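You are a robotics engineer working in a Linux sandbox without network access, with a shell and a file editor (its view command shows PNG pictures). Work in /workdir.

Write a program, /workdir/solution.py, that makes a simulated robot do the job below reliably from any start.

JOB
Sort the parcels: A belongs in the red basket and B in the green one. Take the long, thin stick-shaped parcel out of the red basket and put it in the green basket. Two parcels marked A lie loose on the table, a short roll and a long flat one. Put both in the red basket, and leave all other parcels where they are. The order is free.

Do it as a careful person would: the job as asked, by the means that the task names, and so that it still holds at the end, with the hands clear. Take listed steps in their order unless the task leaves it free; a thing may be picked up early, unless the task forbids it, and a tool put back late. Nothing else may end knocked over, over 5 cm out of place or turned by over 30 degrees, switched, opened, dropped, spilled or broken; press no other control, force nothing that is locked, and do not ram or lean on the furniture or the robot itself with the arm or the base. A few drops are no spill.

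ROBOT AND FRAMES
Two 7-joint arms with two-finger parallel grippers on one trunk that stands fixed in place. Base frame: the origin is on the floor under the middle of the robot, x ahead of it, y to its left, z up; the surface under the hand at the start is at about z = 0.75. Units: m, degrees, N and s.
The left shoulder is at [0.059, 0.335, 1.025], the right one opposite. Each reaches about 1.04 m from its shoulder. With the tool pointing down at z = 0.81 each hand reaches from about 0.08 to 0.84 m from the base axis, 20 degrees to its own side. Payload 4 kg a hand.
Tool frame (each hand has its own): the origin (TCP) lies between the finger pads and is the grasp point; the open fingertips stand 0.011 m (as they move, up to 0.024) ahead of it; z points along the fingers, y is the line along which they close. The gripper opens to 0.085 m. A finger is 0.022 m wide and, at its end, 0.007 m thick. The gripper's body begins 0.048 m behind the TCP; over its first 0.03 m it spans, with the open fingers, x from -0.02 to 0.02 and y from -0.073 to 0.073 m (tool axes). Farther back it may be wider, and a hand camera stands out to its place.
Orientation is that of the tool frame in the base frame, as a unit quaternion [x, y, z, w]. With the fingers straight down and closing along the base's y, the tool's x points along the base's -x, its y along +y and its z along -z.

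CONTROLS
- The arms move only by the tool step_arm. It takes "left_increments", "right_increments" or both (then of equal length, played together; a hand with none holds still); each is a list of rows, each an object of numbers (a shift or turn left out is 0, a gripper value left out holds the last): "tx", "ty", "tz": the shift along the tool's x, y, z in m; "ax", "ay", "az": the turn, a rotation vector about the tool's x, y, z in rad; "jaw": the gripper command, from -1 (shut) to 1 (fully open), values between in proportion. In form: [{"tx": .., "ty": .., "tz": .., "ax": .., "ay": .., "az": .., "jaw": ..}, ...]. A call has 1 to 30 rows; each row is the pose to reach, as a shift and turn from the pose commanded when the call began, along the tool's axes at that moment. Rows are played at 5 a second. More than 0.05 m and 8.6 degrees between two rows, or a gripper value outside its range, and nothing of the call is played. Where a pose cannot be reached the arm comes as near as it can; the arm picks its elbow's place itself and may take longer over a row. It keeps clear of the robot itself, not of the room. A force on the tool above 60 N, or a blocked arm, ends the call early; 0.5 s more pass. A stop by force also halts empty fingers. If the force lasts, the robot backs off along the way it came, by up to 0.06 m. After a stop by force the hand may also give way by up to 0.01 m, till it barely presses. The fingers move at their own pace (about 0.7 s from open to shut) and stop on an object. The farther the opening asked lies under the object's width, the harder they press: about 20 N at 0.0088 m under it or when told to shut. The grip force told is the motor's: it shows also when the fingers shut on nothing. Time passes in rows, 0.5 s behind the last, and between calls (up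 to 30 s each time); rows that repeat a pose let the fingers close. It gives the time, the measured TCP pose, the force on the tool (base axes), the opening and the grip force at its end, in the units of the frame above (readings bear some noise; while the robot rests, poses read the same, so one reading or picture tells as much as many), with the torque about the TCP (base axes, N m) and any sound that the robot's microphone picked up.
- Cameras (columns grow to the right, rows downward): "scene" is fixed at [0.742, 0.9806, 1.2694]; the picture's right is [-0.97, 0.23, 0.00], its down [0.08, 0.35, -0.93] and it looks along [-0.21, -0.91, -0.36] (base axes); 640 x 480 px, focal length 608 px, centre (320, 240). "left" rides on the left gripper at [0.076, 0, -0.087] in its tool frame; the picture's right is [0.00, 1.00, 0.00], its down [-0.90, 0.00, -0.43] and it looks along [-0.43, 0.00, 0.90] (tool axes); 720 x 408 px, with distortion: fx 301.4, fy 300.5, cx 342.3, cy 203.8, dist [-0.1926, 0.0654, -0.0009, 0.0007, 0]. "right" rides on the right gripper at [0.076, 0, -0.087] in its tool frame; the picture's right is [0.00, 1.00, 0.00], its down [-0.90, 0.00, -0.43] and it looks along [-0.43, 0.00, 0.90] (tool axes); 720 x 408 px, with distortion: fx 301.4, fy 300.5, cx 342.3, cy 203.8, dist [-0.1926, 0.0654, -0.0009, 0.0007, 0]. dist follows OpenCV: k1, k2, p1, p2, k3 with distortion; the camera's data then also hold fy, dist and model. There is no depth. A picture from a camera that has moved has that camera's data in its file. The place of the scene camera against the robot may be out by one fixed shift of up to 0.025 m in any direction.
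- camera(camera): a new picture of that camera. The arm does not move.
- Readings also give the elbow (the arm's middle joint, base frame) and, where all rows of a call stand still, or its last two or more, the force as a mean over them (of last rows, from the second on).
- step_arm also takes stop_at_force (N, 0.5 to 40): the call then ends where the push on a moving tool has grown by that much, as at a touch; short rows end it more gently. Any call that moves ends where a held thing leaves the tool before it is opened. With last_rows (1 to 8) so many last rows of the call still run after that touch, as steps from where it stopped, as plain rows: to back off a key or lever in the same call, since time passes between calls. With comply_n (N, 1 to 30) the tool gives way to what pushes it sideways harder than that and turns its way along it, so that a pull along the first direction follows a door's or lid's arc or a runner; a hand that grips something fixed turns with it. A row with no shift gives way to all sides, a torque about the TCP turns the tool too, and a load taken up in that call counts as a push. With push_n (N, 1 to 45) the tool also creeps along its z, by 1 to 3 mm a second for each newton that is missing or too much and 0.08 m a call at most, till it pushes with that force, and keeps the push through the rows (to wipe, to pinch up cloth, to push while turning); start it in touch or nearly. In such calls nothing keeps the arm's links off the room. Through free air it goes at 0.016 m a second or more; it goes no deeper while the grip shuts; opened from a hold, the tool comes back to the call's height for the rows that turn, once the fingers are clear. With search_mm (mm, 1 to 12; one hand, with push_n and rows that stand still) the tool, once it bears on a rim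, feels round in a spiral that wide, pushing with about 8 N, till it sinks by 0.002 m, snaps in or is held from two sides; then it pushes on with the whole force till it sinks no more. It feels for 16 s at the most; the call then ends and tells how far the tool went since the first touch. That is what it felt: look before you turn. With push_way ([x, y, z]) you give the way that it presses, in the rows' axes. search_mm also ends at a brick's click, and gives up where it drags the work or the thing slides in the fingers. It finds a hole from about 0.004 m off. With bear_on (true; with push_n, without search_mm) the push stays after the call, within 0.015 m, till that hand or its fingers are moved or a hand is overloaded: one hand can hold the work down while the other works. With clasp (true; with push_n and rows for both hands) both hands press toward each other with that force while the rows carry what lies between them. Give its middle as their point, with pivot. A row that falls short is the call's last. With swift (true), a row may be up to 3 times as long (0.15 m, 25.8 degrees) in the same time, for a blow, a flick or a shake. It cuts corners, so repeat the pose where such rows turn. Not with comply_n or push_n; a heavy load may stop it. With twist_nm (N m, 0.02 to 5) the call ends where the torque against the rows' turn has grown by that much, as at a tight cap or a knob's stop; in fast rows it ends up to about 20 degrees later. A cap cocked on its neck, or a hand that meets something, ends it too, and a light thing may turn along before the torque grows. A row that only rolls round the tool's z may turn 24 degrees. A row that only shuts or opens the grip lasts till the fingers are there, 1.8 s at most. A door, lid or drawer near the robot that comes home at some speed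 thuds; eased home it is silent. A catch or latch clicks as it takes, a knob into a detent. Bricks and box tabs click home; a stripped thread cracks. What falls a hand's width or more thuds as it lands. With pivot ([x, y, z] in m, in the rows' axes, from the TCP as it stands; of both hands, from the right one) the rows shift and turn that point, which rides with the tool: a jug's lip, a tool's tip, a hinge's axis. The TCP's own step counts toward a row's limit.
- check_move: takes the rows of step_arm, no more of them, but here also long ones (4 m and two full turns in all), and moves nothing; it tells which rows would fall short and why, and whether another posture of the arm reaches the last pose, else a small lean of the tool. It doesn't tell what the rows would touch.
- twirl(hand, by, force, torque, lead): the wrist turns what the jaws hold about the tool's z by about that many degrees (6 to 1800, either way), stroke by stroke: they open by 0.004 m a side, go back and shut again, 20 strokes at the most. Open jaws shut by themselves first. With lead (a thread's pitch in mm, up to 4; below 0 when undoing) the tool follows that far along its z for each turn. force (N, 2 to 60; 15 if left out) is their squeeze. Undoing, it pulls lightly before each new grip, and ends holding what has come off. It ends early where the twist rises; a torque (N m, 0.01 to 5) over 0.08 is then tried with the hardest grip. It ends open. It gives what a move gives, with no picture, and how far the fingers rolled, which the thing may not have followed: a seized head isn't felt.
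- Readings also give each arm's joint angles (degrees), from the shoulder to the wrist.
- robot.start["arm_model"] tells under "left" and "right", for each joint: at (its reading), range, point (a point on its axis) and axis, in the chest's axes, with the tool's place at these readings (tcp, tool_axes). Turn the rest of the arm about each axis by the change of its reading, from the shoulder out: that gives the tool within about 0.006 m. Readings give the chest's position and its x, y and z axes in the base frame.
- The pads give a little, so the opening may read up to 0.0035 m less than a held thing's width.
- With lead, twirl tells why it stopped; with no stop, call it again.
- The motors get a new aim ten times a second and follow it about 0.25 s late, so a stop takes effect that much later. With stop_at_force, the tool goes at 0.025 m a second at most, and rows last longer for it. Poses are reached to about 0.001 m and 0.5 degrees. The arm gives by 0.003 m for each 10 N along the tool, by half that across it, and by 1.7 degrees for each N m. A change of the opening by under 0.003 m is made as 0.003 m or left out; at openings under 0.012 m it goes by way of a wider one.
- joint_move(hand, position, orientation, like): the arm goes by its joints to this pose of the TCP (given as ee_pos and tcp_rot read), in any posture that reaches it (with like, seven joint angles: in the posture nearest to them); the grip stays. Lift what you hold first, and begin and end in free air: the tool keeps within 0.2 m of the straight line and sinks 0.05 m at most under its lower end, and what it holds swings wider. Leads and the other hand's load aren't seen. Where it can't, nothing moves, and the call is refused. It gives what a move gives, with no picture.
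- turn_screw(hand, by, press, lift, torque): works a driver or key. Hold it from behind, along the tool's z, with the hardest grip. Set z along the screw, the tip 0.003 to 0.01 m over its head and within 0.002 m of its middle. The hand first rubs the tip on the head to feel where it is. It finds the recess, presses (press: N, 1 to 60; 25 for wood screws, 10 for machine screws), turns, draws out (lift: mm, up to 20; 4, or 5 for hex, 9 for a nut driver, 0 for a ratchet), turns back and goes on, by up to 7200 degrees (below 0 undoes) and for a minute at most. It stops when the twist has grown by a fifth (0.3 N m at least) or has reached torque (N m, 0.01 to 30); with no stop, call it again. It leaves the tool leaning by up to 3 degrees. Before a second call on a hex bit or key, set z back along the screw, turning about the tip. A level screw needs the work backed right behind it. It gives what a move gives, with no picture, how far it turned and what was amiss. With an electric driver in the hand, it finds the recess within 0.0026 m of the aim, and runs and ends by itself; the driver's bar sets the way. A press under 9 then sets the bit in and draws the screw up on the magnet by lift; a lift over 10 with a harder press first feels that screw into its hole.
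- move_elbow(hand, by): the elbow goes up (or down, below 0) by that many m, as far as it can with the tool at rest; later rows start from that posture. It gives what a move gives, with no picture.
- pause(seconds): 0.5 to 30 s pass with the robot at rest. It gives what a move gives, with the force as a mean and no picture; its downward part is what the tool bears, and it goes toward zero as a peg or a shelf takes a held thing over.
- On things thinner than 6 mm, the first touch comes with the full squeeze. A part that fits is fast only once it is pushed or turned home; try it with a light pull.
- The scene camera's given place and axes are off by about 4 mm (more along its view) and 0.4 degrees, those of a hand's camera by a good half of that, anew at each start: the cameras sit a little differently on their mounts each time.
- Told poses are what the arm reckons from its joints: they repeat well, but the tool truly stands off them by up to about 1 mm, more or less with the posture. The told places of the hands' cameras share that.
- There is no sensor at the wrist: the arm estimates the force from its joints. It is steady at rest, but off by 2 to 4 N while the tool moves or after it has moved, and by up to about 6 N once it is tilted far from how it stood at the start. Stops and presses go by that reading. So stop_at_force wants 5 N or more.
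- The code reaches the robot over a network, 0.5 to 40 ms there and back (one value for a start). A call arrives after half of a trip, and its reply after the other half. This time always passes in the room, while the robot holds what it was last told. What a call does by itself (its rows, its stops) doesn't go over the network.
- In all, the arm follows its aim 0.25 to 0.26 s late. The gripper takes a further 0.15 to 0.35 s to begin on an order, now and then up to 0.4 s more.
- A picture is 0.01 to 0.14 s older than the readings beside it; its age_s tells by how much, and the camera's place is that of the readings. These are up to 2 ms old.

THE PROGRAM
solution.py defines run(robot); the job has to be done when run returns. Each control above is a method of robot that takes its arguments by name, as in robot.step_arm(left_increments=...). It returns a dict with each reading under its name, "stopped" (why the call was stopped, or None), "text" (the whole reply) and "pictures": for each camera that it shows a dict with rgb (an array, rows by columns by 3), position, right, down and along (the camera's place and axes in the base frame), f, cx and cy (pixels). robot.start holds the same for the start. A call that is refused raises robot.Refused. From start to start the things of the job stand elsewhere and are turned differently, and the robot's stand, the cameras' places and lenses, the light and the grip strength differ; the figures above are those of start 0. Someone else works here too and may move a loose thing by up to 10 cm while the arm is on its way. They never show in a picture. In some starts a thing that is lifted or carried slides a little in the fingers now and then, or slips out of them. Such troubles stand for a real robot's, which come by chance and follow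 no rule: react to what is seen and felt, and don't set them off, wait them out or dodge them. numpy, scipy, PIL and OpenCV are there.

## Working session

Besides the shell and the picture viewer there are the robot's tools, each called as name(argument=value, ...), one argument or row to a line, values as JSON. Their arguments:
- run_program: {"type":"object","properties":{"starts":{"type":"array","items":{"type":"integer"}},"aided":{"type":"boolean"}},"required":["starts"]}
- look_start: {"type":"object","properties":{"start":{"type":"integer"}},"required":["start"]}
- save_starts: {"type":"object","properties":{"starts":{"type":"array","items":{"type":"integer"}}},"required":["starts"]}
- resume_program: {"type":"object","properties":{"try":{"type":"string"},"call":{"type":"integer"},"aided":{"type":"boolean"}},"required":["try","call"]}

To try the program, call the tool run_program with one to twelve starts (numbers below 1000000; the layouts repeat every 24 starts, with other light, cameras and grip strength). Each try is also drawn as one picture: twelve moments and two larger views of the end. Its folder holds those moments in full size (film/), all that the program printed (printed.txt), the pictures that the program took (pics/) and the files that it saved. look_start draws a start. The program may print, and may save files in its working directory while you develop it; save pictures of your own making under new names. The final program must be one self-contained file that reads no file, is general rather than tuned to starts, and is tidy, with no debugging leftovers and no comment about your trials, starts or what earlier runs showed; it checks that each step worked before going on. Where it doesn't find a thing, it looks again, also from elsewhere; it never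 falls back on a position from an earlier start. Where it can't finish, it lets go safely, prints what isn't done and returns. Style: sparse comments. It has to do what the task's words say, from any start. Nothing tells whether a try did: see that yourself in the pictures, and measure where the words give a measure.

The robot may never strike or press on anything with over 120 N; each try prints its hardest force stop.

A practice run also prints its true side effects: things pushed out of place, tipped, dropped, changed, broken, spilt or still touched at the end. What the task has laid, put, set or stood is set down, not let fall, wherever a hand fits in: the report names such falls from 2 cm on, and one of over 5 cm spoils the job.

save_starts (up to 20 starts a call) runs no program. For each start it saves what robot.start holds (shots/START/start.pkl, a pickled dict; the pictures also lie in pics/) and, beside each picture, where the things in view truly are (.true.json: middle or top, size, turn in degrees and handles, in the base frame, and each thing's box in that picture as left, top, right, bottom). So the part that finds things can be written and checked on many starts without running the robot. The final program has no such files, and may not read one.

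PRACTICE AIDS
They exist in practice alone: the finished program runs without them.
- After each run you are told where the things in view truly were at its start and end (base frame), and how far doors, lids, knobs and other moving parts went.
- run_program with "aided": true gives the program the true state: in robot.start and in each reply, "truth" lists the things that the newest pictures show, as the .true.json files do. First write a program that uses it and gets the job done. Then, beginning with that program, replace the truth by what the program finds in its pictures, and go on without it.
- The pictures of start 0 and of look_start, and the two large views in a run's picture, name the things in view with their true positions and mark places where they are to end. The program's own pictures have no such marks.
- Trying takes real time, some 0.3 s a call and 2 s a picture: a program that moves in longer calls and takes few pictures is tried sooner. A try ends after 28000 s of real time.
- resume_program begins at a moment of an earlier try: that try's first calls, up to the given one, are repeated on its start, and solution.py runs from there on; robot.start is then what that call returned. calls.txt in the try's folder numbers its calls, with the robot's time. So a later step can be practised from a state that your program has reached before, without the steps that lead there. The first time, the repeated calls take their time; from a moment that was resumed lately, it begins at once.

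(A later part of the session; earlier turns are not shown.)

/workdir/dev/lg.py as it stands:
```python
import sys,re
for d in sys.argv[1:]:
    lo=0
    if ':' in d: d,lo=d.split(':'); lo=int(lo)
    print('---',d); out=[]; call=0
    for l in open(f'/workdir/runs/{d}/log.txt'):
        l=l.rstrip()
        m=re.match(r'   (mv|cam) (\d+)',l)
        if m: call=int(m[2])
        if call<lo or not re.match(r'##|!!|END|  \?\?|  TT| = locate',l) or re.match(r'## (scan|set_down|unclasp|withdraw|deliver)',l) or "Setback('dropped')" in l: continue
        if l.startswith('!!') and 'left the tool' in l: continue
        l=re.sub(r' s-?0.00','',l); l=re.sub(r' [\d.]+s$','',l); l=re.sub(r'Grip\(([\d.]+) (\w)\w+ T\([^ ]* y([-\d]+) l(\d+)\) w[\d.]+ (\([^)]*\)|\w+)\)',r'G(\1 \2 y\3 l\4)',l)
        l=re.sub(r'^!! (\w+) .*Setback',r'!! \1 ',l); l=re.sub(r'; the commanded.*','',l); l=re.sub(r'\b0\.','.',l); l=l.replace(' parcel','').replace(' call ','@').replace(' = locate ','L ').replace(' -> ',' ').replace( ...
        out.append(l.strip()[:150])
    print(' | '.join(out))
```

```bash
cd /workdir/dev; python3 lg.py 012_start8
```

```text
--- 012_start8
## overview .000@2 | L stick P(.742,.083,.766 y161) | ## carry stick G(5.44 r y178 l29) P(.774,-.534,.766 y160)@30 | TT thin stick [.744,.084,.915] -20.0 178 [.903,.928]@38 | TT thin stick [.775,-.534,.917] -20.0 178 [.904,.931]@39 | TT thin stick [.774,-.535,.769] -20.0 178 [.756,.782]@41 | TT thin stick [.775,-.535,.766] -20.0 178 [.754,.779]@42 | L stick P(.774,-.537,.766 y160) | L roll P(.583,.034,.761 y99) | ## free_up roll@67 | ## slide roll G(1.28 l y-90 l28)@67 | TT short roll [.547,.096,.761] -81.0 0 [.75,.772]@71 | TT short roll [.543,.097,.761] -90.0 0 [.75,.772]@73 | L roll P(.546,.097,.761 y90) | ## carry roll G(2.31 l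 y180 l13) P(.721,.135,.765 y80)@78 | TT short roll [.521,.097,.859] -90.0 0 [.848,.87]@86 | TT short roll [.521,.098,.916] -90.0 0 [.905,.927]@87 | TT short roll [.72,.133,.915] -100.0 0 [.904,.926]@88 | TT short roll [.719,.133,.768] -100.0 0 [.757,.779]@90 | TT short roll [.72,.133,.765] -100.0 0 [.754,.776]@91 | L roll P(.718,.133,.765 y79) | L flat P(.549,.314,.760 y93) | ## slide flat G(.36 l y-90 l15)@105 | TT long flat [.538,.259,.76] -87.0 0 [.75,.77]@112 | TT long flat [.535,.255,.76] -90.0 0 [.75,.77]@113 | L flat P(.533,.255,.760 y90) | ## carry_flat {left:G(.00 l y180 l0),right:G(.00 r y-90 l18)} P(.697,.163,.810 y89)@117 | TT long flat [.533,.256,.769] -90.0 1 [.757,.782]@126 | TT long flat [.533,.256,.906] -90.0 1 [.894,.917]@127 | TT long flat [.696,.163,.905] -90.0 1 [.893,.918]@128 | TT long flat [.697,.162,.815] -90.0 2 [.802,.828]@130 | TT long flat [.697,.163,.786] -90.0 4 [.767,.805]@131 | L flat P(.694,.160,.787 y90) | END elbow -.491 cpu 44 MB 259
```

View /workdir/runs/012_start8/film.png

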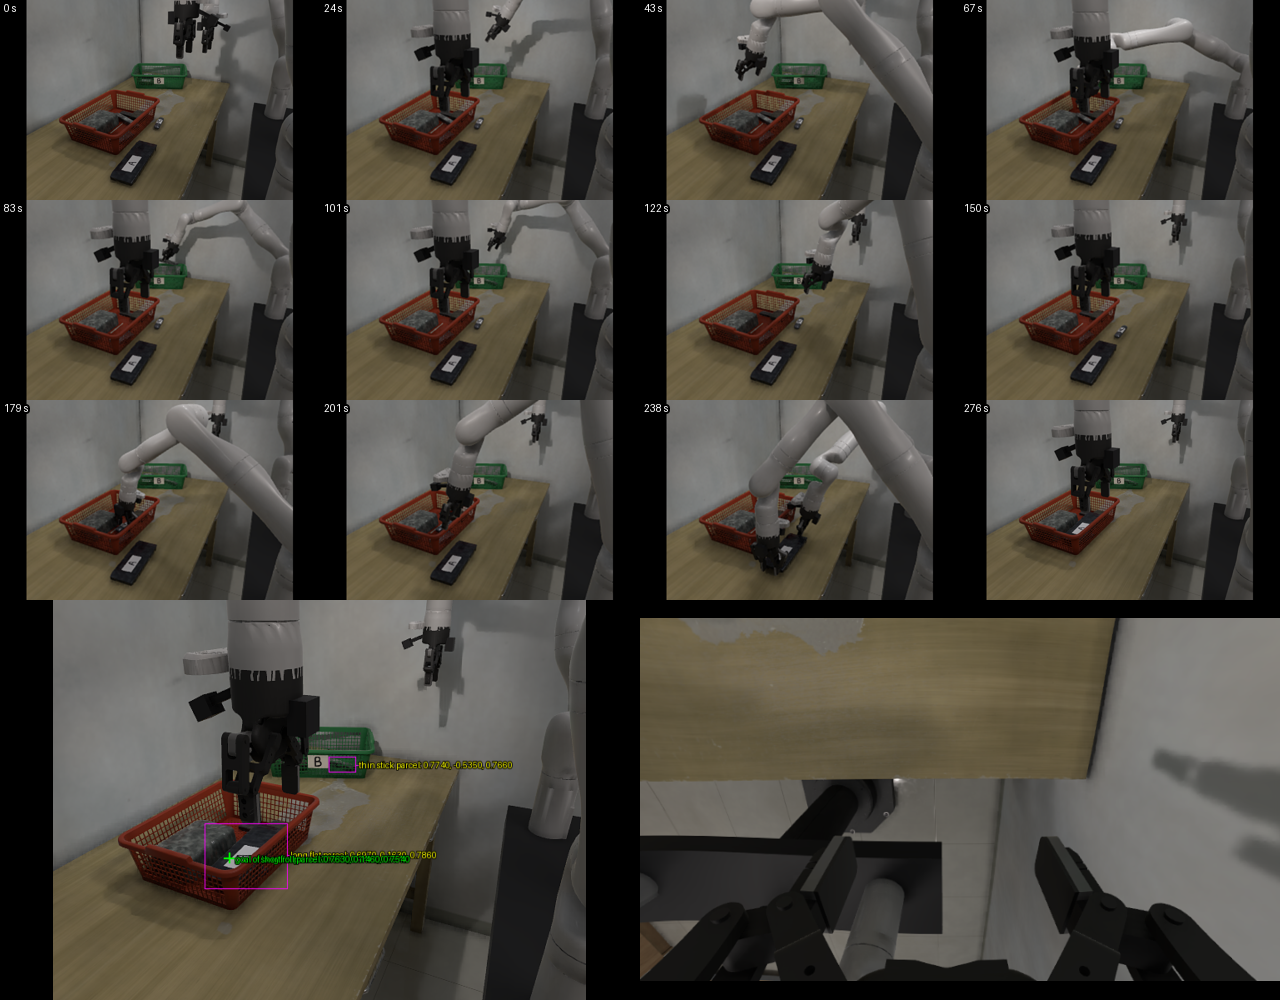

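run_program(
  starts=[37,38,39,40,41,42,43,44,45,46],
)

```text
start 37: the program ran to its end; ended at 287 s after 153 calls; force stops 0; side effects: none; picture: runs/013_start37/film.png
truly, at the start (base frame, m): thin stick parcel middle [0.744, 0.184, 0.766], turned -20.0 degrees; green basket top [0.771, -0.43, 0.754], turned -86.0 degrees; long flat parcel middle [0.503, 0.32, 0.76], turned -75.0 degrees; red basket top [0.763, 0.245, 0.754], turned -91.0 degrees; short roll parcel middle [0.423, -0.15, 0.761], turned 33.0 degrees
truly, at the end (base frame, m): thin stick parcel middle [0.765, -0.434, 0.766], turned -170.0 degrees; green basket top [0.771, -0.43, 0.754], turned -86.0 degrees; long flat parcel middle [0.696, 0.26, 0.786], turned -93.0 degrees; red basket top [0.763, 0.245, 0.754], turned -91.0 degrees; parcel 4253 8915 middle [0.707, -0.34, 0.771], turned -89.0 degrees; small flat parcel middle [0.68, 0.313, 0.761], turned -109.0 degrees
All three parcels are in their baskets.

start 38: the program ran to its end; ended at 375 s after 199 calls; force stops 0; side effects: none; picture: runs/013_start38/film.png
truly, at the start (base frame, m): thin stick parcel middle [0.744, 0.134, 0.766], turned -20.0 degrees; green basket top [0.838, -0.375, 0.754], turned 174.0 degrees; long flat parcel middle [0.491, 0.121, 0.76], turned 119.0 degrees; red basket top [0.763, 0.195, 0.754], turned -91.0 degrees; short roll parcel middle [0.444, -0.449, 0.761], turned 171.0 degrees; square parcel middle [0.698, 0.076, 0.77], turned -96.0 degrees
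truly, at the end (base frame, m): thin stick parcel middle [0.79, -0.339, 0.766], turned -40.0 degrees; long flat parcel middle [0.699, 0.214, 0.786], turned 87.0 degrees; red basket top [0.763, 0.195, 0.754], turned -91.0 degrees
All three parcels are in their baskets.

start 39: the program ran to its end; ended at 287 s after 151 calls; force stops 0; side effects: none; picture: runs/013_start39/film.png
truly, at the start (base frame, m): thin stick parcel middle [0.694, 0.184, 0.766], turned -20.0 degrees; green basket top [0.78, -0.265, 0.754], turned 117.0 degrees; long flat parcel middle [0.401, 0.515, 0.76], turned 20.0 degrees; red basket top [0.713, 0.245, 0.754], turned -91.0 degrees; short roll parcel middle [0.476, 0.237, 0.761], turned 80.0 degrees; small flat parcel middle [0.63, 0.313, 0.761], turned -109.0 degrees
truly, at the end (base frame, m): thin stick parcel middle [0.738, -0.2, 0.766], turned -120.0 degrees; long flat parcel middle [0.651, 0.267, 0.784], turned 88.0 degrees; red basket top [0.713, 0.245, 0.754], turned -91.0 degrees; short roll parcel middle [0.657, 0.212, 0.765], turned 160.0 degrees; small flat parcel middle [0.63, 0.313, 0.761], turned -109.0 degrees
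All three parcels are in their baskets.

start 40: the program ran to its end; ended at 289 s after 159 calls; force stops 0; side effects: none; picture: runs/013_start40/film.png
truly, at the start (base frame, m): thin stick parcel middle [0.694, 0.134, 0.766], turned -20.0 degrees; green basket top [0.851, -0.258, 0.754], turned -78.0 degrees; long flat parcel middle [0.41, 0.322, 0.76], turned -71.0 degrees; red basket top [0.713, 0.195, 0.754], turned -91.0 degrees; short roll parcel middle [0.543, -0.009, 0.761], turned -143.0 degrees; small flat parcel middle [0.63, 0.263, 0.761], turned -109.0 degrees; red basket middle [0.713, 0.195, 0.81], turned -91.0 degrees
truly, at the end (base frame, m): thin stick parcel middle [0.87, -0.302, 0.766], turned -21.0 degrees; long flat parcel middle [0.651, 0.212, 0.786], turned -90.0 degrees; red basket top [0.713, 0.195, 0.754], turned -91.0 degrees; small flat parcel middle [0.63, 0.263, 0.761], turned -109.0 degrees
All three parcels are in their baskets.

start 41: the program ran to its end; ended at 253 s after 136 calls; force stops 0; side effects: none; picture: runs/013_start41/film.png
truly, at the start (base frame, m): thin stick parcel middle [0.744, 0.184, 0.766], turned -20.0 degrees; green basket top [0.842, -0.213, 0.754], turned -43.0 degrees; long flat parcel middle [0.508, 0.257, 0.76], turned -84.0 degrees; red basket top [0.763, 0.245, 0.754], turned -91.0 degrees; short roll parcel middle [0.457, 0.022, 0.761], turned -67.0 degrees
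truly, at the end (base frame, m): thin stick parcel middle [0.841, -0.222, 0.766], turned -140.0 degrees; green basket top [0.842, -0.213, 0.754], turned -43.0 degrees; long flat parcel middle [0.696, 0.267, 0.784], turned -91.0 degrees; red basket top [0.763, 0.245, 0.754], turned -91.0 degrees; short roll parcel middle [0.707, 0.21, 0.765], turned -20.0 degrees; small flat parcel middle [0.68, 0.313, 0.761], turned -109.0 degrees
All three parcels are in their baskets.

start 42: the program ran to its end; ended at 343 s after 188 calls; force stops 0; side effects: none; picture: runs/013_start42/film.png
truly, at the start (base frame, m): thin stick parcel middle [0.744, 0.084, 0.766], turned -20.0 degrees; green basket top [0.851, -0.465, 0.754], turned 133.0 degrees; long flat parcel middle [0.445, -0.091, 0.76], turned 46.0 degrees; red basket top [0.763, 0.145, 0.754], turned -91.0 degrees; short roll parcel middle [0.468, -0.377, 0.761], turned -21.0 degrees
truly, at the end (base frame, m): thin stick parcel middle [0.81, -0.405, 0.766], turned 9.0 degrees; long flat parcel middle [0.703, 0.167, 0.784], turned 88.0 degrees; red basket top [0.763, 0.145, 0.754], turned -91.0 degrees; short roll parcel middle [0.731, 0.099, 0.765], turned -30.0 degrees
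All three parcels are in their baskets.

start 43: the program ran to its end; ended at 300 s after 154 calls; force stops 0; side effects: none; picture: runs/013_start43/film.png
truly, at the start (base frame, m): thin stick parcel middle [0.744, 0.084, 0.766], turned -20.0 degrees; green basket top [0.864, -0.398, 0.754], turned 74.0 degrees; long flat parcel middle [0.519, 0.362, 0.76], turned -139.0 degrees; red basket top [0.763, 0.146, 0.754], turned -91.0 degrees; short roll parcel middle [0.446, -0.335, 0.761], turned -84.0 degrees
truly, at the end (base frame, m): thin stick parcel middle [0.891, -0.315, 0.766], turned -21.0 degrees; green basket top [0.864, -0.398, 0.754], turned 74.0 degrees; long flat parcel middle [0.702, 0.165, 0.785], turned -87.0 degrees; red basket top [0.763, 0.145, 0.754], turned -91.0 degrees; short roll parcel middle [0.732, 0.101, 0.765], turned -40.0 degrees
All three parcels are in their baskets.

start 44: the program ran to its end; ended at 333 s after 176 calls; force stops 0; side effects: none; picture: runs/013_start44/film.png
truly, at the start (base frame, m): thin stick parcel middle [0.694, 0.134, 0.766], turned -20.0 degrees; green basket top [0.797, -0.315, 0.754], turned 32.0 degrees; long flat parcel middle [0.438, 0.078, 0.76], turned 104.0 degrees; red basket top [0.713, 0.196, 0.754], turned -91.0 degrees; short roll parcel middle [0.414, -0.378, 0.761], turned -92.0 degrees
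truly, at the end (base frame, m): thin stick parcel middle [0.841, -0.27, 0.766], turned -21.0 degrees; long flat parcel middle [0.649, 0.214, 0.785], turned 87.0 degrees; red basket top [0.713, 0.196, 0.754], turned -91.0 degrees; short roll parcel middle [0.674, 0.153, 0.765], turned -31.0 degrees; parcel 2041 4531 middle [0.685, -0.318, 0.775], turned 36.0 degrees; small flat parcel middle [0.63, 0.263, 0.761], turned -109.0 degrees
truly, parts that move: right drawer of the table slides from 0 (shut) to 310 (open) mm: 0 at the start, 0 to 0 on the way, 0 at the end
All three parcels are in their baskets.

start 45: the program ran to its end; ended at 304 s after 155 calls; force stops 0; side effects: none; picture: runs/013_start45/film.png
truly, at the start (base frame, m): thin stick parcel middle [0.744, 0.134, 0.766], turned -20.0 degrees; green basket top [0.873, -0.214, 0.754], turned 82.0 degrees; long flat parcel middle [0.445, 0.163, 0.76], turned -174.0 degrees; red basket top [0.763, 0.196, 0.754], turned -91.0 degrees; short roll parcel middle [0.551, -0.2, 0.761], turned -84.0 degrees; square parcel middle [0.698, 0.076, 0.77], turned -96.0 degrees; small flat parcel middle [0.68, 0.263, 0.761], turned -109.0 degrees
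truly, at the end (base frame, m): thin stick parcel middle [0.871, -0.193, 0.766], turned -170.0 degrees; green basket top [0.873, -0.214, 0.754], turned 82.0 degrees; long flat parcel middle [0.693, 0.217, 0.784], turned 90.0 degrees; red basket top [0.763, 0.195, 0.754], turned -91.0 degrees; short roll parcel middle [0.728, 0.154, 0.765], turned -30.0 degrees
truly, parts that move: right drawer of the table slides from 0 (shut) to 310 (open) mm: 0 at the start, 0 to 0 on the way, 0 at the end; left drawer of the table slides from 0 (shut) to 310 (open) mm: 0 at the start, 0 to 0 on the way, 0 at the end
All three parcels are in their baskets.

start 46: the program ran to its end; ended at 362 s after 190 calls; force stops 0; side effects: none; picture: runs/013_start46/film.png
truly, at the start (base frame, m): thin stick parcel middle [0.744, 0.134, 0.766], turned -20.0 degrees; green basket top [0.752, -0.225, 0.754], turned 0.0 degrees; long flat parcel middle [0.49, 0.566, 0.76], turned -80.0 degrees; red basket top [0.763, 0.195, 0.754], turned -91.0 degrees; short roll parcel middle [0.49, -0.176, 0.761], turned 65.0 degrees
truly, at the end (base frame, m): thin stick parcel middle [0.756, -0.218, 0.766], turned -90.0 degrees; green basket top [0.752, -0.225, 0.754], turned 0.0 degrees; long flat parcel middle [0.704, 0.224, 0.783], turned -93.0 degrees; red basket top [0.763, 0.195, 0.754], turned -91.0 degrees; short roll parcel middle [0.706, 0.16, 0.765], turned 161.0 degrees; parcel 4253 8915 middle [0.657, -0.282, 0.771], turned -3.0 degrees
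truly, parts that move: right drawer of the table slides from 0 (shut) to 310 (open) mm: 0 at the start, 0 to 0 on the way, 0 at the end; left drawer of the table slides from 0 (shut) to 310 (open) mm: 0 at the start, 0 to 0 on the way, 0 at the end
All three parcels are in their baskets.
```

```bash
cd /workdir/dev; cat > tr.sh <<'E'
# troubles only
for d in /workdir/runs/$1*; do echo "$(basename $d): $(grep -E '^!!|thud|END|free_up|take_back' $d/log.txt | sed -E 's/\{[^}]*\}//g; s/; the commanded.*//; s/Grip\([^)]*\)[^)]*\)\)?//g' | cut -c1-130 | tr '\n' '|')"; done
E
sh tr.sh 013
```

```text
013_start37: END elbow -0.425 cpu 37 MB 257|
013_start38: !! slide flat  Setback('stopped in row 3 (right hand): the held thing left the tool|!! slide flat  Setback('stopped in row 3 (right hand): the held thing left the tool|END elbow -0.433 cpu 45 MB 265|
013_start39: END elbow -0.3711 cpu 36 MB 255|
013_start40: !! carry roll  P(0.666,0.183,0.765 y70 s0.00) Setback('the fingers did not get hold of it') call 77|END elbow -0.3961 cpu 36 MB 255|
013_start41: END elbow -0.4238 cpu 30 MB 256|
013_start42:   ?? call 95 heard: thud | stopped in row 7 (left hand): the held thing left the tool|!! carry roll  P(0.730,0.099,0.765 y-30 s0.00) Setback('stopped in row 7 (left hand): the held thing left the tool|END elbow -0.558 cpu 42 MB 269|
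013_start43: END elbow -0.4501 cpu 40 MB 257|
013_start44: !! carry roll  P(0.657,0.163,0.765 y160 s0.00) Setback('the fingers did not get hold of it') call 92|END elbow -0.432 cpu 39 MB 257|
013_start45: END elbow -0.4449 cpu 36 MB 255|
013_start46: !! slide flat  Setback('stopped in row 3 (left hand): the held thing left the tool|END elbow -0.4701 cpu 45 MB 257|
```

run_program(
  starts=[47,48,49,50,51,52,53,54,55,56],
)

```text
start 47: the program ran to its end; ended at 401 s after 227 calls; force stops 0; side effects: none; picture: runs/014_start47/film.png
truly, at the start (base frame, m): thin stick parcel middle [0.694, 0.134, 0.766], turned -20.0 degrees; green basket top [0.743, -0.274, 0.754], turned -89.0 degrees; long flat parcel middle [0.494, 0.283, 0.76], turned 96.0 degrees; red basket top [0.713, 0.195, 0.754], turned -91.0 degrees; short roll parcel middle [0.501, -0.226, 0.761], turned 49.0 degrees; small flat parcel middle [0.63, 0.263, 0.761], turned -109.0 degrees; square parcel middle [0.648, 0.076, 0.77], turned -96.0 degrees; red basket middle [0.713, 0.195, 0.81], turned -91.0 degrees
truly, at the end (base frame, m): thin stick parcel middle [0.76, -0.336, 0.766], turned -41.0 degrees; green basket top [0.743, -0.274, 0.754], turned -89.0 degrees; long flat parcel middle [0.651, 0.224, 0.783], turned 87.0 degrees; red basket top [0.713, 0.195, 0.754], turned -91.0 degrees; short roll parcel middle [0.656, 0.158, 0.765], turned 160.0 degrees; small flat parcel middle [0.63, 0.263, 0.761], turned -109.0 degrees
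All three parcels are in their baskets.

start 48: the program ran to its end; ended at 298 s after 153 calls; force stops 0; side effects: none; picture: runs/014_start48/film.png
truly, at the start (base frame, m): thin stick parcel middle [0.744, 0.134, 0.766], turned -20.0 degrees; green basket top [0.876, -0.257, 0.754], turned -131.0 degrees; long flat parcel middle [0.402, 0.092, 0.76], turned -82.0 degrees; red basket top [0.763, 0.196, 0.754], turned -91.0 degrees; short roll parcel middle [0.537, -0.15, 0.761], turned -106.0 degrees
truly, at the end (base frame, m): thin stick parcel middle [0.819, -0.261, 0.766], turned -160.0 degrees; green basket top [0.876, -0.257, 0.754], turned -131.0 degrees; long flat parcel middle [0.703, 0.213, 0.785], turned -93.0 degrees; red basket top [0.763, 0.195, 0.754], turned -91.0 degrees; short roll parcel middle [0.721, 0.152, 0.765], turned -30.0 degrees
All three parcels are in their baskets.

start 49: the program ran to its end; ended at 348 s after 171 calls; force stops 0; side effects: none; picture: runs/014_start49/film.png
truly, at the start (base frame, m): thin stick parcel middle [0.794, 0.134, 0.766], turned -20.0 degrees; green basket top [0.802, -0.244, 0.754], turned -72.0 degrees; long flat parcel middle [0.484, 0.158, 0.76], turned -169.0 degrees; red basket top [0.813, 0.195, 0.754], turned -91.0 degrees; short roll parcel middle [0.487, -0.098, 0.761], turned -47.0 degrees; parcel 4253 8915 middle [0.719, -0.171, 0.771], turned -75.0 degrees
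truly, at the end (base frame, m): thin stick parcel middle [0.806, -0.278, 0.766], turned -10.0 degrees; green basket top [0.802, -0.244, 0.754], turned -72.0 degrees; long flat parcel middle [0.743, 0.207, 0.786], turned 86.0 degrees; red basket top [0.813, 0.195, 0.754], turned -91.0 degrees; short roll parcel middle [0.779, 0.152, 0.765], turned -30.0 degrees
All three parcels are in their baskets.

start 50: the program ran to its end; ended at 391 s after 209 calls; force stops 0; side effects: none; picture: runs/014_start50/film.png
truly, at the start (base frame, m): thin stick parcel middle [0.694, 0.184, 0.766], turned -20.0 degrees; green basket top [0.622, -0.364, 0.754], turned -20.0 degrees; long flat parcel middle [0.389, 0.433, 0.76], turned 88.0 degrees; red basket top [0.713, 0.245, 0.754], turned -91.0 degrees; short roll parcel middle [0.479, -0.006, 0.761], turned -108.0 degrees; small flat parcel middle [0.63, 0.313, 0.761], turned -109.0 degrees; square parcel middle [0.648, 0.126, 0.77], turned -96.0 degrees
truly, at the end (base frame, m): thin stick parcel middle [0.631, -0.365, 0.766], turned -100.0 degrees; green basket top [0.622, -0.364, 0.754], turned -20.0 degrees; long flat parcel middle [0.648, 0.26, 0.786], turned 86.0 degrees; red basket top [0.713, 0.245, 0.754], turned -91.0 degrees; parcel 4253 8915 middle [0.513, -0.386, 0.771], turned -22.0 degrees; green basket middle [0.622, -0.364, 0.81], turned -20.0 degrees; parcel 2041 4531 middle [0.552, -0.278, 0.775], turned -15.0 degrees; small flat parcel middle [0.63, 0.313, 0.761], turned -109.0 degrees
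truly, parts that move: right drawer of the table slides from 0 (shut) to 310 (open) mm: 0 at the start, 0 to 0 on the way, 0 at the end; left drawer of the table slides from 0 (shut) to 310 (open) mm: 0 at the start, 0 to 0 on the way, 0 at the end
All three parcels are in their baskets.

start 51: the program ran to its end; ended at 383 s after 210 calls; force stops 0; side effects: none; picture: runs/014_start51/film.png
truly, at the start (base frame, m): thin stick parcel middle [0.744, 0.184, 0.766], turned -20.0 degrees; green basket top [0.808, -0.243, 0.754], turned -39.0 degrees; long flat parcel middle [0.425, 0.421, 0.76], turned 45.0 degrees; red basket top [0.763, 0.245, 0.754], turned -91.0 degrees; short roll parcel middle [0.38, -0.057, 0.761], turned 128.0 degrees
truly, at the end (base frame, m): thin stick parcel middle [0.818, -0.296, 0.766], turned -71.0 degrees; green basket top [0.808, -0.243, 0.754], turned -39.0 degrees; long flat parcel middle [0.698, 0.265, 0.783], turned 90.0 degrees; red basket top [0.762, 0.244, 0.754], turned -91.0 degrees; short roll parcel middle [0.714, 0.201, 0.765], turned 150.0 degrees; small flat parcel middle [0.68, 0.311, 0.761], turned -109.0 degrees
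All three parcels are in their baskets.

start 52: the program ran to its end; ended at 412 s after 222 calls; force stops 0; side effects: none; picture: runs/014_start52/film.png
truly, at the start (base frame, m): thin stick parcel middle [0.744, 0.084, 0.766], turned -20.0 degrees; green basket top [0.689, -0.413, 0.754], turned 161.0 degrees; long flat parcel middle [0.488, 0.068, 0.76], turned -80.0 degrees; red basket top [0.763, 0.145, 0.754], turned -91.0 degrees; short roll parcel middle [0.427, -0.142, 0.761], turned -143.0 degrees; green basket middle [0.689, -0.413, 0.81], turned 161.0 degrees
truly, at the end (base frame, m): thin stick parcel middle [0.66, -0.36, 0.766], turned -51.0 degrees; long flat parcel middle [0.703, 0.163, 0.785], turned -90.0 degrees; red basket top [0.763, 0.145, 0.754], turned -91.0 degrees; short roll parcel middle [0.715, 0.103, 0.765], turned -20.0 degrees; green basket middle [0.689, -0.413, 0.81], turned 161.0 degrees
All three parcels are in their baskets.

start 53: the program ran to its end; ended at 415 s after 228 calls; force stops 0; side effects: none; picture: runs/014_start53/film.png
truly, at the start (base frame, m): thin stick parcel middle [0.744, 0.134, 0.766], turned -20.0 degrees; green basket top [0.751, -0.323, 0.754], turned -161.0 degrees; long flat parcel middle [0.473, 0.507, 0.76], turned 60.0 degrees; red basket top [0.763, 0.196, 0.754], turned -91.0 degrees; short roll parcel middle [0.678, -0.059, 0.761], turned 52.0 degrees
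truly, at the end (base frame, m): thin stick parcel middle [0.675, -0.337, 0.766], turned -80.0 degrees; long flat parcel middle [0.705, 0.224, 0.783], turned 87.0 degrees; red basket top [0.763, 0.196, 0.754], turned -91.0 degrees; short roll parcel middle [0.722, 0.152, 0.765], turned 150.0 degrees
truly, parts that move: right drawer of the table slides from 0 (shut) to 310 (open) mm: 0 at the start, 0 to 0 on the way, 0 at the end; left drawer of the table slides from 0 (shut) to 310 (open) mm: 0 at the start, 0 to 0 on the way, 0 at the end
All three parcels are in their baskets.

start 54: the program ran to its end; ended at 328 s after 177 calls; force stops 0; side effects: none; picture: runs/014_start54/film.png
truly, at the start (base frame, m): thin stick parcel middle [0.794, 0.184, 0.766], turned -20.0 degrees; green basket top [0.902, -0.195, 0.754], turned -59.0 degrees; long flat parcel middle [0.473, 0.454, 0.76], turned -77.0 degrees; red basket top [0.813, 0.245, 0.754], turned -91.0 degrees; short roll parcel middle [0.58, 0.149, 0.761], turned 75.0 degrees; small flat parcel middle [0.73, 0.313, 0.761], turned -109.0 degrees; red basket middle [0.813, 0.245, 0.81], turned -91.0 degrees
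truly, at the end (base frame, m): thin stick parcel middle [0.918, -0.217, 0.766], turned 10.0 degrees; green basket top [0.902, -0.195, 0.754], turned -59.0 degrees; long flat parcel middle [0.757, 0.267, 0.783], turned -89.0 degrees; red basket top [0.813, 0.244, 0.754], turned -91.0 degrees; short roll parcel middle [0.774, 0.202, 0.765], turned -30.0 degrees
truly, parts that move: right drawer of the table slides from 0 (shut) to 310 (open) mm: 0 at the start, 0 to 0 on the way, 0 at the end; left drawer of the table slides from 0 (shut) to 310 (open) mm: 0 at the start, 0 to 0 on the way, 0 at the end
All three parcels are in their baskets.

start 55: the program ran to its end; ended at 394 s after 217 calls; force stops 0; side effects: none; picture: runs/014_start55/film.png
truly, at the start (base frame, m): thin stick parcel middle [0.744, 0.134, 0.766], turned -20.0 degrees; green basket top [0.549, -0.285, 0.754], turned 5.0 degrees; long flat parcel middle [0.463, 0.312, 0.76], turned -36.0 degrees; red basket top [0.763, 0.195, 0.754], turned -91.0 degrees; short roll parcel middle [0.45, -0.012, 0.761], turned -126.0 degrees; small flat parcel middle [0.68, 0.263, 0.761], turned -109.0 degrees; parcel 2041 4531 middle [0.449, -0.235, 0.775], turned 9.0 degrees; square parcel middle [0.698, 0.076, 0.77], turned -96.0 degrees
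truly, at the end (base frame, m): thin stick parcel middle [0.567, -0.269, 0.769], turned -70.0 degrees; green basket top [0.549, -0.285, 0.754], turned 5.0 degrees; long flat parcel middle [0.697, 0.213, 0.787], turned -93.0 degrees; red basket top [0.763, 0.195, 0.754], turned -91.0 degrees; short roll parcel middle [0.724, 0.209, 0.765], turned 69.0 degrees; parcel 4253 8915 middle [0.459, -0.35, 0.771], turned 2.0 degrees; green basket middle [0.549, -0.285, 0.81], turned 5.0 degrees; parcel 2041 4531 middle [0.449, -0.235, 0.775], turned 9.0 degrees
truly, parts that move: right drawer of the table slides from 0 (shut) to 310 (open) mm: 0 at the start, 0 to 0 on the way, 0 at the end; left drawer of the table slides from 0 (shut) to 310 (open) mm: 0 at the start, 0 to 0 on the way, 0 at the end
All three parcels are in their baskets.

start 56: the program ran to its end; ended at 543 s after 334 calls; force stops 0; side effects: none; picture: runs/014_start56/film.png
truly, at the start (base frame, m): thin stick parcel middle [0.744, 0.084, 0.766], turned -20.0 degrees; long flat parcel middle [0.55, 0.315, 0.76], turned -87.0 degrees; red basket top [0.763, 0.146, 0.754], turned -91.0 degrees; short roll parcel middle [0.583, 0.032, 0.761], turned -81.0 degrees
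truly, at the end (base frame, m): thin stick parcel middle [0.854, -0.053, 0.762], turned -9.0 degrees; long flat parcel middle [0.704, 0.166, 0.784], turned -86.0 degrees; red basket top [0.763, 0.146, 0.754], turned -91.0 degrees; short roll parcel middle [0.73, 0.103, 0.765], turned -30.0 degrees
Not done: the stick parcel is not in the green basket (no hand can get at it).
```

```bash
cd /workdir/dev; sh tr.sh 014; python3 lg.py 014_start56 | cut -c1-1500; grep -n -B6 -A3 'left the tool' ../runs/013_start38/log.txt | cut -c1-330 | head -30
```

```text
014_start47: !! confirm roll [right] Setback('it has moved') call 71|!! confirm roll [right] Setback('it has moved') call 89|!! confirm roll [right] Setback('it has moved') call 107|!! carry roll  P(0.652,0.160,0.765 y160 s0.00) Setback('the fingers did not get hold of it') call 147|END elbow -0.462 cpu 55 MB 266|
014_start48: END elbow -0.3731 cpu 37 MB 257|
014_start49: END elbow -0.3972 cpu 39 MB 258|
014_start50: !! carry stick  P(0.641,-0.363,0.766 y90 s0.00) Setback('the fingers did not get hold of it') call 53|!! confirm_basket green right stick P(0.639,-0.364,0.916 y89 s0.00) Setback('the green basket or something in it has moved') call |## take_back right T(0.408,-0.086,0.778 y88 l11) [0.006, 0.191, 0.982] call 76|END elbow -0.467 cpu 48 MB 261|
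014_start51: !! carry stick  P(0.500,0.133,0.762 y120 s0.00) Setback('the fingers did not get hold of it') call 37|!! carry stick  P(0.812,-0.259,0.766 y40 s0.00) Setback('the fingers did not get hold of it') call 88|END elbow -0.3881 cpu 51 MB 265|
014_start52:   ?? call 76 heard: thud | stopped in row 7 (left hand): the held thing left the tool|!! carry roll  P(0.715,0.103,0.765 y-20 s0.00) Setback('stopped in row 7 (left hand): the held thing left the tool|!! slide flat  Setback('stopped in row 3 (right hand): the held thing left the tool|END elbow -0.4789 cpu 55 MB 256|
014_start53: !! carry stick  P(0.691,-0.336,0.766 y120 s0.00) Setback('the fingers did not get hold of it') call 54|END elbow -0.409 cpu 54 MB 253|
014_start54: !! carry stick  P(0.545,0.000,0.762 y135 s0.00) Setback('the fingers did not get hold of it') call 37|END elbow -0.3899 cpu 47 MB 259|
014_start55: !! carry stick  P(0.607,-0.253,0.766 y140 s0.00) Setback('stopped in row 7 (right hand): the held thing left the tool|!! carry roll  P(0.713,0.185,0.765 y70 s0.00) Setback('stopped in row 6 (left hand): the held thing left the tool|END elbow -0.3658 cpu 52 MB 259|
014_start56:   ?? call 40 heard: thud | stopped in row 13 (right hand): the held thing left the tool|!! carry stick  P(0.813,-0.527,0.766 y130 s0.00) Setback('stopped in row 13 (right hand): the held thing left the tool|## free_up stick call 72|!! free_up stick Setback('no hand can get at it') call 72|## free_up stick call 85|!! free_up stick Setback('no hand can get at it') call 85|## free_up stick call 98|!! free_up stick Setback('no hand can get at it') call 98|## free_up stick call 111|!! free_up stick Setback('no hand can get at it') call 111|## free_up stick call 124|!! free_up stick Setback('no hand can get at it') call 124|## free_up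 stick call 137|!! free_up stick Setback('no hand can get at it') call 137|## free_up stick call 150|!! free_up stick Setback('no hand can get at it') call 150|## free_up stick call 163|!! free_up stick Setback('no hand can get at it') call 163|## free_up stick call 176|!! free_up stick Setback('no hand can get at it') call 176|## free_up stick call 189|!! free_up stick Setback('no hand can get at it') call 189|## free_up stick call 202|!! free_up stick Setback('no hand can get at it') call 202|## free_up roll call 228|!! carry roll  P(0.715,0.103,0.765 y160 s0.00) Setback('stopped in row 7 (left hand): the held thing left the tool|END elbow -0.4339 cpu 103 MB 262|
--- 014_start56
## overview .000@2 | L stick P(.745,.084,.766 y160) | ## carry stick G(5.41 r y178 l36) P(.813,-.527,.766 y130)@30 | ??@40 heard: thud | stopped in row 13 (right hand): the held thing left the tool | ## overview .000@63 | L stick P(.857,-.052,.762 y171) | ## free_up stick@72 | !! free_up ('no hand can get at it')@72 | L stick P(.856,-.052,.762 y171) | ## free_up stick@85 | !! free_up ('no hand can get at it')@85 | L stick P(.856,-.052,.762 y171) | ## free_up stick@98 | !! free_up ('no hand can get at it')@98 | L stick P(.856,-.052,.762 y171) | ## free_up stick@111 | !! free_up ('no hand can get at it')@111 | L stick P(.856,-.052,.762 y171) | ## free_up stick@124 | !! free_up ('no hand can get at it')@124 | L stick P(.856,-.052,.762 y171) | ## free_up stick@137 | !! free_up ('no hand can get at it')@137 | L stick P(.856,-.052,.762 y171) | ## free_up stick@150 | !! free_up ('no hand can get at it')@150 | L stick P(.856,-.052,.762 y171) | ## free_up stick@163 | !! free_up ('no hand can get at it')@163 | L stick P(.857,-.052,.762 y171) | ## free_up stick@176 | !! free_up ('no hand can get at it')@176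 | L stick P(.856,-.052,.762 y171) | ## free_up stick@189 | !! free_up ('no hand can get at it')@189 | L stick P(.856,-.052,.762 y171) | ## free_up stick@202 | !! free_up ('no hand can get at it')@202 | L stick P(.856,-.052,.762 y171) | L roll P(.586,.032,.761 y98) | ## free_up roll@228 | ## slide roll G(1.28 l y-90 l28)@228 | L roll P(.491,-.001,.761 y98) | ## carry roll G(.08 l y180
195- = find_lying  -> [0.685,P(0.488,0.119,0.760 y119 s0.00)] 0.1s
196- = confirm flat [right] -> P(0.488,0.119,0.760 y119 s0.00) 0.1s
197-   mv 130 253.5 {right:T(0.495,0.123,0.778 y29 l15)} {step:0.005,stop_at_force:6} -> T(0.496,0.124,0.783 y28 l15) F[0.0, 0.1, 4.6] w0.0858 g1.9 j[39, 52, -17, 83, 32, 36, -44] 
198-   mv 131 255.0 {right:T(0.496,0.124,0.783 y28 l15)} {hold:4,push_n:12,push_way:[-0.259,-0.000,0.966]} -> T(0.496,0.123,0.783 y28 l15) F[-1.7, -2.1, 12.3] w0.0858 g2.9 j[39, 51, -17, 83, 32, 36, -44] 
199-   mv 132 256.1 {right:T(0.509,0.148,0.783 y28 l15)} {step:0.015,turn:4.500,push_n:12,push_way:[-0.259,-0.000,0.966]} -> T(0.509,0.149,0.783 y28 l15) F[-2.7, -2.1, 11.7] w0.0858 g2.4 j[40, 55, -18, 75, 30, 41, -42] 
200-   mv 133 258.8 {right:T(0.510,0.143,0.783 y-7 l15)} {step:0.015,turn:4.500,push_n:12,push_way:[-0.259,-0.000,0.966]} -> T(0.512,0.144,0.781 y-7 l15) F[2.2, -0.9, 9.8] w0.0877 g5.4 j[50, 56, -5, 68, 22, 49, -73] 
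201:  ?? call 134 stopped in row 3 (right hand): the held thing left the tool; the commanded pose is now the measured one
202:   mv 134 259.7 {right:T(0.512,0.144,0.935 y-7 l15)} None {step:0.025} -> T(0.509,0.142,0.822 y-7 l15) F[2.7, 2.3, -1.1] w0.0848 g0.1 j[50, 53, -6, 67, 21, 54, -71] stopped in row 3 (right hand): the held thing left the tool; the commanded pose is now the
203:!! slide flat Grip(0.36 right T(0.000,-0.008,0.023 y-90 l15) w0.085 slide) Setback('stopped in row 3 (right hand): the held thing left the tool; the commanded pose is now the measured one') call 134
204-## withdraw  call 134
205-   mv 135 261.0 {right:T(0.509,0.142,0.935 y-7 l15)} None {} -> T(0.509,0.143,0.935 y-7 l15) F[1.8, 1.1, 0.4] w0.0848 g0.1 j[49, 46, -6, 59, 19, 69, -66] 
206-   mv 136 265.1 {right:T(0.440,-0.470,1.100 y0 l0)} {right:0.085} {} -> T(0.439,-0.472,1.098 y-0 l0) F[0.8, 0.4, -1.5] w0.0848 g0.1 j[-17, 12, 5, 82, -1, 85, 22] 
--
230- = find_lying  -> [0.713,P(0.497,0.145,0.760 y100 s0.00)] 0.1s
231- = confirm flat [right] -> P(0.497,0.145,0.760 y100 s0.00) 0.1s
232-   mv 153 294.9 {right:T(0.505,0.147,0.778 y10 l15)} {step:0.005,stop_at_force:6} -> T(0.506,0.148,0.783 y10 l15) F[1.9, 0.8, 4.4] w0.0851 g1.7 j[49, 54, -6, 73, 21, 43, -56] 
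233-   mv 154 296.4 {right:T(0.506,0.148,0.783 y10 l15)} {hold:4,push_n:12,push_way:[-0.259,-0.000,0.966]} -> T(0.506,0.148,0.783 y10 l15) F[-0.4, -1.8, 11.7] w0.0858 g2.0 j[49, 54, -6, 73, 21, 43, -56] 
234-   mv 155 297.3 {right:T(0.510,0.145,0.783 y9 l15)} {step:0.015,turn:4.500,push_n:12,push_way:[-0.259,-0.000,0.966]} -> T(0.511,0.147,0.783 y10 l15) F[-0.9, 2.6, 12.4] w0.0858 g2.1 j[48, 55, -6, 72, 21, 44, -55] 
235-   mv 156 299.0 {right:T(0.510,0.143,0.783 y-7 l15)} {step:0.015,turn:4.500,push_n:12,push_way:[-0.259,-0.000,0.966]} -> T(0.511,0.143,0.782 y-7 l15) F[1.7, 0.4, 11.2] w0.0864 g4.0 j[52, 56, 0, 69, 17, 48, -70] 
236:  ?? call 157 stopped in row 3 (right hand): the held thing left the tool; the commanded pose is now the measured one
237:   mv 157 299.9 {right:T(0.511,0.143,0.935 y-7 l15)} None {step:0.025} -> T(0.508,0.141,0.828 y-8 l15) F[1.8, 2.4, -0.7] w0.0848 g0.1 j[52, 52, 0, 67, 16, 54, -68] stopped in row 3 (right hand): the held thing left the tool; the commanded pose is now the
238:!! slide flat Grip(0.36 right T(0.000,-0.008,0.023 y-90 l15) w0.085 slide) Setback('stopped in row 3 (right hand): the held thing left the tool; the commanded pose is now the measured one') call 157
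239-## withdraw  call 157
240-   mv 158 301.2 {right:T(0.508,0.141,0.935 y-8 l15)} None {} -> T(0.509,0.140,0.935 y-8 l15) F[0.5, 1.6, -0.8] w0.0848 g0.0 j[52, 46, -1, 59, 14, 68, -64] 
241-   mv 159 305.3 {right:T(0.440,-0.470,1.100 y0 l0)} {right:0.085} {} -> T(0.440,-0.470,1.100 y-0 l0) F[-0.8, 3.9, -3.8] w0.0848 g0.1 j[-13, 13, 10, 82, -2, 85, 23] 
```

```bash
cd /workdir/runs; for r in 013_start40 013_start44 014_start47 014_start50 014_start51 014_start53 014_start54; do echo == $r; grep -B8 'did not get hold' $r/log.txt | grep -E '^   mv|= confirm' | sed -E 's/ j\[[^]]*\]//; s/stop_at_force/saf/; s/; the comm.*//' | cut -c1-220; done
```

```text
== 013_start40
 = confirm roll [left] -> P(0.545,-0.008,0.761 y38 s0.00) 0.1s
   mv 73 131.6 {left:T(0.530,-0.019,0.812 y38 l20)} {step:0.005,saf:7} -> T(0.530,-0.019,0.812 y38 l20) F[-1.8, -1.2, 1.9] w0.0664 g0.1 
   mv 74 133.5 {left:T(0.540,-0.012,0.779 y38 l20)} {step:0.005,saf:7} -> T(0.537,-0.015,0.791 y38 l20) F[-1.7, -0.2, 1.9] w0.0664 g0.3 stopped in row 7 (left hand): the force on the tool changed by as much as was asked;
   mv 75 134.6 {left:T(0.540,-0.012,0.779 y38 l20)} {step:0.005,saf:7} -> T(0.537,-0.016,0.791 y38 l20) F[-1.4, 0.2, 1.2] w0.0664 g0.6 stopped in row 3 (left hand): the force on the tool changed by as much as was asked; 
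   mv 76 136.1 {left:T(0.510,-0.036,0.885 y38 l20)} None {hold:0,step:0.020} -> T(0.508,-0.035,0.885 y38 l20) F[-0.5, -0.6, -0.4] w0.0664 g0.0 
   mv 77 137.4 {left:T(0.508,-0.035,0.935 y38 l20)} None {step:0.020} -> T(0.509,-0.035,0.935 y38 l20) F[-0.7, 0.9, -0.6] w0.0664 g0.0 
== 013_start44
 = confirm roll [left] -> P(0.470,-0.147,0.761 y91 s0.00) 0.1s
   mv 88 165.1 {left:T(0.470,-0.147,0.811 y-89 l0)} {step:0.005,saf:7} -> T(0.470,-0.147,0.811 y-90 l0) F[0.8, 0.6, -2.1] w0.0664 g0.1 
   mv 89 167.2 {left:T(0.470,-0.147,0.776 y-89 l0)} {step:0.005,saf:7} -> T(0.470,-0.147,0.777 y-90 l0) F[0.5, 1.3, -0.1] w0.0664 g0.0 
   mv 90 169.7 {left:T(0.470,-0.147,0.777 y-90 l0)} {left:0.000} {hold:5} -> T(0.471,-0.147,0.777 y-90 l0) F[0.0, 1.5, -1.6] w0.0 g24.6 
   mv 91 172.2 {left:T(0.471,-0.147,0.777 y-90 l0)} {left:0.066} {hold:5} -> T(0.471,-0.147,0.777 y-90 l0) F[0.1, 1.6, -1.7] w0.0664 g0.1 
   mv 92 174.5 {left:T(0.471,-0.147,0.935 y-90 l0)} None {step:0.020} -> T(0.471,-0.147,0.934 y-90 l0) F[0.4, 1.5, -3.3] w0.0664 g0.0 
== 014_start47
 = confirm roll [left] -> P(0.454,-0.144,0.761 y90 s0.00) 0.1s
   mv 143 243.6 {left:T(0.454,-0.144,0.811 y-90 l0)} {step:0.005,saf:7} -> T(0.454,-0.145,0.811 y-90 l0) F[2.4, -1.5, -0.3] w0.0664 g0.1 
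   mv 144 245.7 {left:T(0.454,-0.144,0.776 y-90 l0)} {step:0.005,saf:7} -> T(0.454,-0.144,0.776 y-90 l0) F[0.7, -2.6, -0.2] w0.0664 g0.1 
   mv 145 248.4 {left:T(0.454,-0.144,0.776 y-90 l0)} {left:0.000} {hold:5} -> T(0.454,-0.144,0.777 y-90 l0) F[0.6, -2.6, 0.0] w0.0 g19.7 
   mv 146 250.9 {left:T(0.454,-0.144,0.777 y-90 l0)} {left:0.066} {hold:5} -> T(0.454,-0.144,0.777 y-90 l0) F[0.7, -2.9, -0.2] w0.0659 g0.0 
   mv 147 253.3 {left:T(0.454,-0.144,0.935 y-90 l0)} None {step:0.020} -> T(0.454,-0.144,0.935 y-90 l0) F[1.4, -1.3, 0.3] w0.0659 g0.0 
== 014_start50
 = confirm stick [right] -> P(0.382,-0.125,0.762 y89 s0.00) 0.1s
   mv 49 103.1 {right:T(0.382,-0.125,0.811 y89 l0)} {step:0.005,saf:7} -> T(0.381,-0.125,0.811 y89 l0) F[0.5, -1.2, 1.6] w0.0664 g0.0 
   mv 50 105.0 {right:T(0.382,-0.125,0.776 y89 l0)} {step:0.005,saf:7} -> T(0.383,-0.126,0.791 y89 l0) F[0.6, -1.6, 1.6] w0.0664 g0.4 stopped in row 7 (right hand): the force on the tool changed by as much as was asked; 
   mv 51 106.0 {right:T(0.382,-0.125,0.776 y89 l0)} {step:0.005,saf:7} -> T(0.383,-0.125,0.791 y89 l0) F[-0.2, -2.0, 0.5] w0.0664 g0.3 stopped in row 2 (right hand): the force on the tool changed by as much as was asked;
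   mv 52 107.1 {right:T(0.382,-0.125,0.776 y89 l0)} {step:0.005,saf:7} -> T(0.383,-0.125,0.790 y89 l0) F[0.9, -2.6, 0.2] w0.0664 g0.2 stopped in row 3 (right hand): the force on the tool changed by as much as was asked; 
   mv 53 109.4 {right:T(0.383,-0.125,0.935 y89 l0)} None {step:0.020} -> T(0.383,-0.126,0.935 y89 l0) F[0.5, -2.5, -0.7] w0.0664 g0.0 
== 014_start51
   mv 32 57.9 {left:T(0.722,0.193,0.876 y-17 l24)} None {step:0.020,hold:2} -> T(0.721,0.193,0.875 y-18 l24) F[0.9, 1.1, 2.2] w0.0665 g0.0 
 = confirm stick [left] -> P(0.745,0.180,0.766 y160 s0.00) 0.1s
   mv 34 60.9 {left:T(0.721,0.193,0.821 y-17 l24)} {step:0.005,saf:7} -> T(0.722,0.193,0.820 y-18 l24) F[1.4, 1.4, 1.3] w0.0665 g0.0 
   mv 35 63.0 {left:T(0.721,0.193,0.786 y-17 l24)} {step:0.005,saf:7} -> T(0.722,0.194,0.795 y-17 l24) F[-0.1, 1.9, 2.5] w0.0665 g0.7 stopped in row 8 (left hand): the force on the tool changed by as much as was asked; t
   mv 36 64.1 {left:T(0.721,0.193,0.786 y-17 l24)} {step:0.005,saf:7} -> T(0.722,0.193,0.795 y-17 l24) F[-1.1, 2.3, 2.5] w0.0665 g0.4 stopped in row 3 (left hand): the force on the tool changed by as much as was asked; t
   mv 37 66.4 {left:T(0.722,0.193,0.935 y-17 l24)} None {step:0.020} -> T(0.723,0.193,0.935 y-17 l24) F[-0.5, 0.7, -0.3] w0.0665 g0.1 
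   mv 81 144.1 {right:T(0.512,0.118,0.812 y121 l20)} {step:0.005,saf:7} -> T(0.511,0.118,0.812 y120 l20) F[-2.1, -0.7, 1.4] w0.066 g0.1 
   mv 82 146.1 {right:T(0.505,0.128,0.779 y121 l20)} {step:0.005,saf:7} -> T(0.509,0.125,0.791 y121 l20) F[-2.4, -1.8, 3.1] w0.0665 g0.1 stopped in row 7 (right hand): the force on the tool changed by as much as was aske
   mv 83 147.2 {right:T(0.505,0.128,0.779 y121 l20)} {step:0.005,saf:7} -> T(0.507,0.125,0.788 y121 l20) F[-2.1, -2.1, 0.2] w0.0665 g0.1 stopped in row 3 (right hand): the force on the tool changed by as much as was aske
   mv 84 148.4 {right:T(0.505,0.128,0.779 y121 l20)} {step:0.005,saf:7} -> T(0.508,0.128,0.786 y120 l20) F[-1.7, -1.3, -0.1] w0.0665 g0.1 stopped in row 3 (right hand): the force on the tool changed by as much as was ask
   mv 85 149.5 {right:T(0.505,0.128,0.779 y121 l20)} {step:0.005,saf:7} -> T(0.507,0.128,0.785 y120 l20) F[-1.6, -2.3, 6.5] w0.0668 g1.2 
   mv 86 151.2 {right:T(0.525,0.099,0.879 y120 l20)} None {hold:0,step:0.020} -> T(0.524,0.099,0.874 y120 l20) F[-1.4, -1.4, -1.9] w0.0665 g0.0 
   mv 87 151.9 {right:T(0.525,0.099,0.879 y120 l20)} None {hold:0,step:0.020} -> T(0.525,0.099,0.879 y121 l20) F[-2.4, -0.9, -1.5] w0.0665 g0.1 
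   mv 88 153.2 {right:T(0.525,0.099,0.935 y121 l20)} None {step:0.020} -> T(0.525,0.099,0.934 y121 l20) F[-3.9, -0.9, -2.2] w0.066 g0.0 
== 014_start53
 = confirm stick [right] -> P(0.485,0.148,0.762 y120 s0.00) 0.1s
   mv 50 100.2 {right:T(0.485,0.148,0.811 y-60 l0)} {step:0.005,saf:7} -> T(0.485,0.148,0.811 y-60 l0) F[-0.4, -0.6, 1.3] w0.0664 g0.0 
   mv 51 102.3 {right:T(0.485,0.148,0.776 y-60 l0)} {step:0.005,saf:7} -> T(0.485,0.147,0.777 y-60 l0) F[-0.1, 0.7, 1.1] w0.066 g0.0 
   mv 52 105.2 {right:T(0.485,0.147,0.777 y-60 l0)} {right:0.000} {hold:5} -> T(0.485,0.147,0.777 y-60 l0) F[-0.5, -0.9, 1.1] w0.0 g25.6 
   mv 53 107.7 {right:T(0.485,0.147,0.777 y-60 l0)} {right:0.066} {hold:5} -> T(0.485,0.147,0.777 y-60 l0) F[-0.6, -0.8, 1.2] w0.0664 g0.0 
   mv 54 110.0 {right:T(0.485,0.147,0.935 y-60 l0)} None {step:0.020} -> T(0.485,0.147,0.935 y-60 l0) F[0.0, 0.1, 1.4] w0.0664 g0.0 
== 014_start54
   mv 32 58.4 {left:T(0.771,0.196,0.876 y-17 l24)} None {step:0.020,hold:2} -> T(0.771,0.195,0.875 y-17 l24) F[-0.3, -0.9, -2.8] w0.0665 g0.0 
 = confirm stick [left] -> P(0.795,0.182,0.766 y160 s0.00) 0.1s
   mv 34 61.4 {left:T(0.771,0.195,0.821 y-17 l24)} {step:0.005,saf:7} -> T(0.771,0.195,0.821 y-17 l24) F[-0.4, -1.0, 0.2] w0.0665 g0.0 
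   mv 35 63.9 {left:T(0.771,0.195,0.786 y-17 l24)} {step:0.005,saf:7} -> T(0.771,0.195,0.794 y-17 l24) F[-1.5, -0.6, -0.9] w0.0665 g0.3 stopped in row 9 (left hand): the force on the tool changed by as much as was asked;
   mv 36 65.1 {left:T(0.771,0.195,0.786 y-17 l24)} {step:0.005,saf:7} -> T(0.772,0.196,0.794 y-17 l24) F[-1.3, -0.2, -1.5] w0.0665 g0.8 stopped in row 3 (left hand): the force on the tool changed by as much as was asked;
   mv 37 67.5 {left:T(0.772,0.196,0.935 y-17 l24)} None {step:0.020} -> T(0.773,0.195,0.935 y-17 l24) F[-1.4, -0.6, -1.6] w0.0665 g0.1 
```

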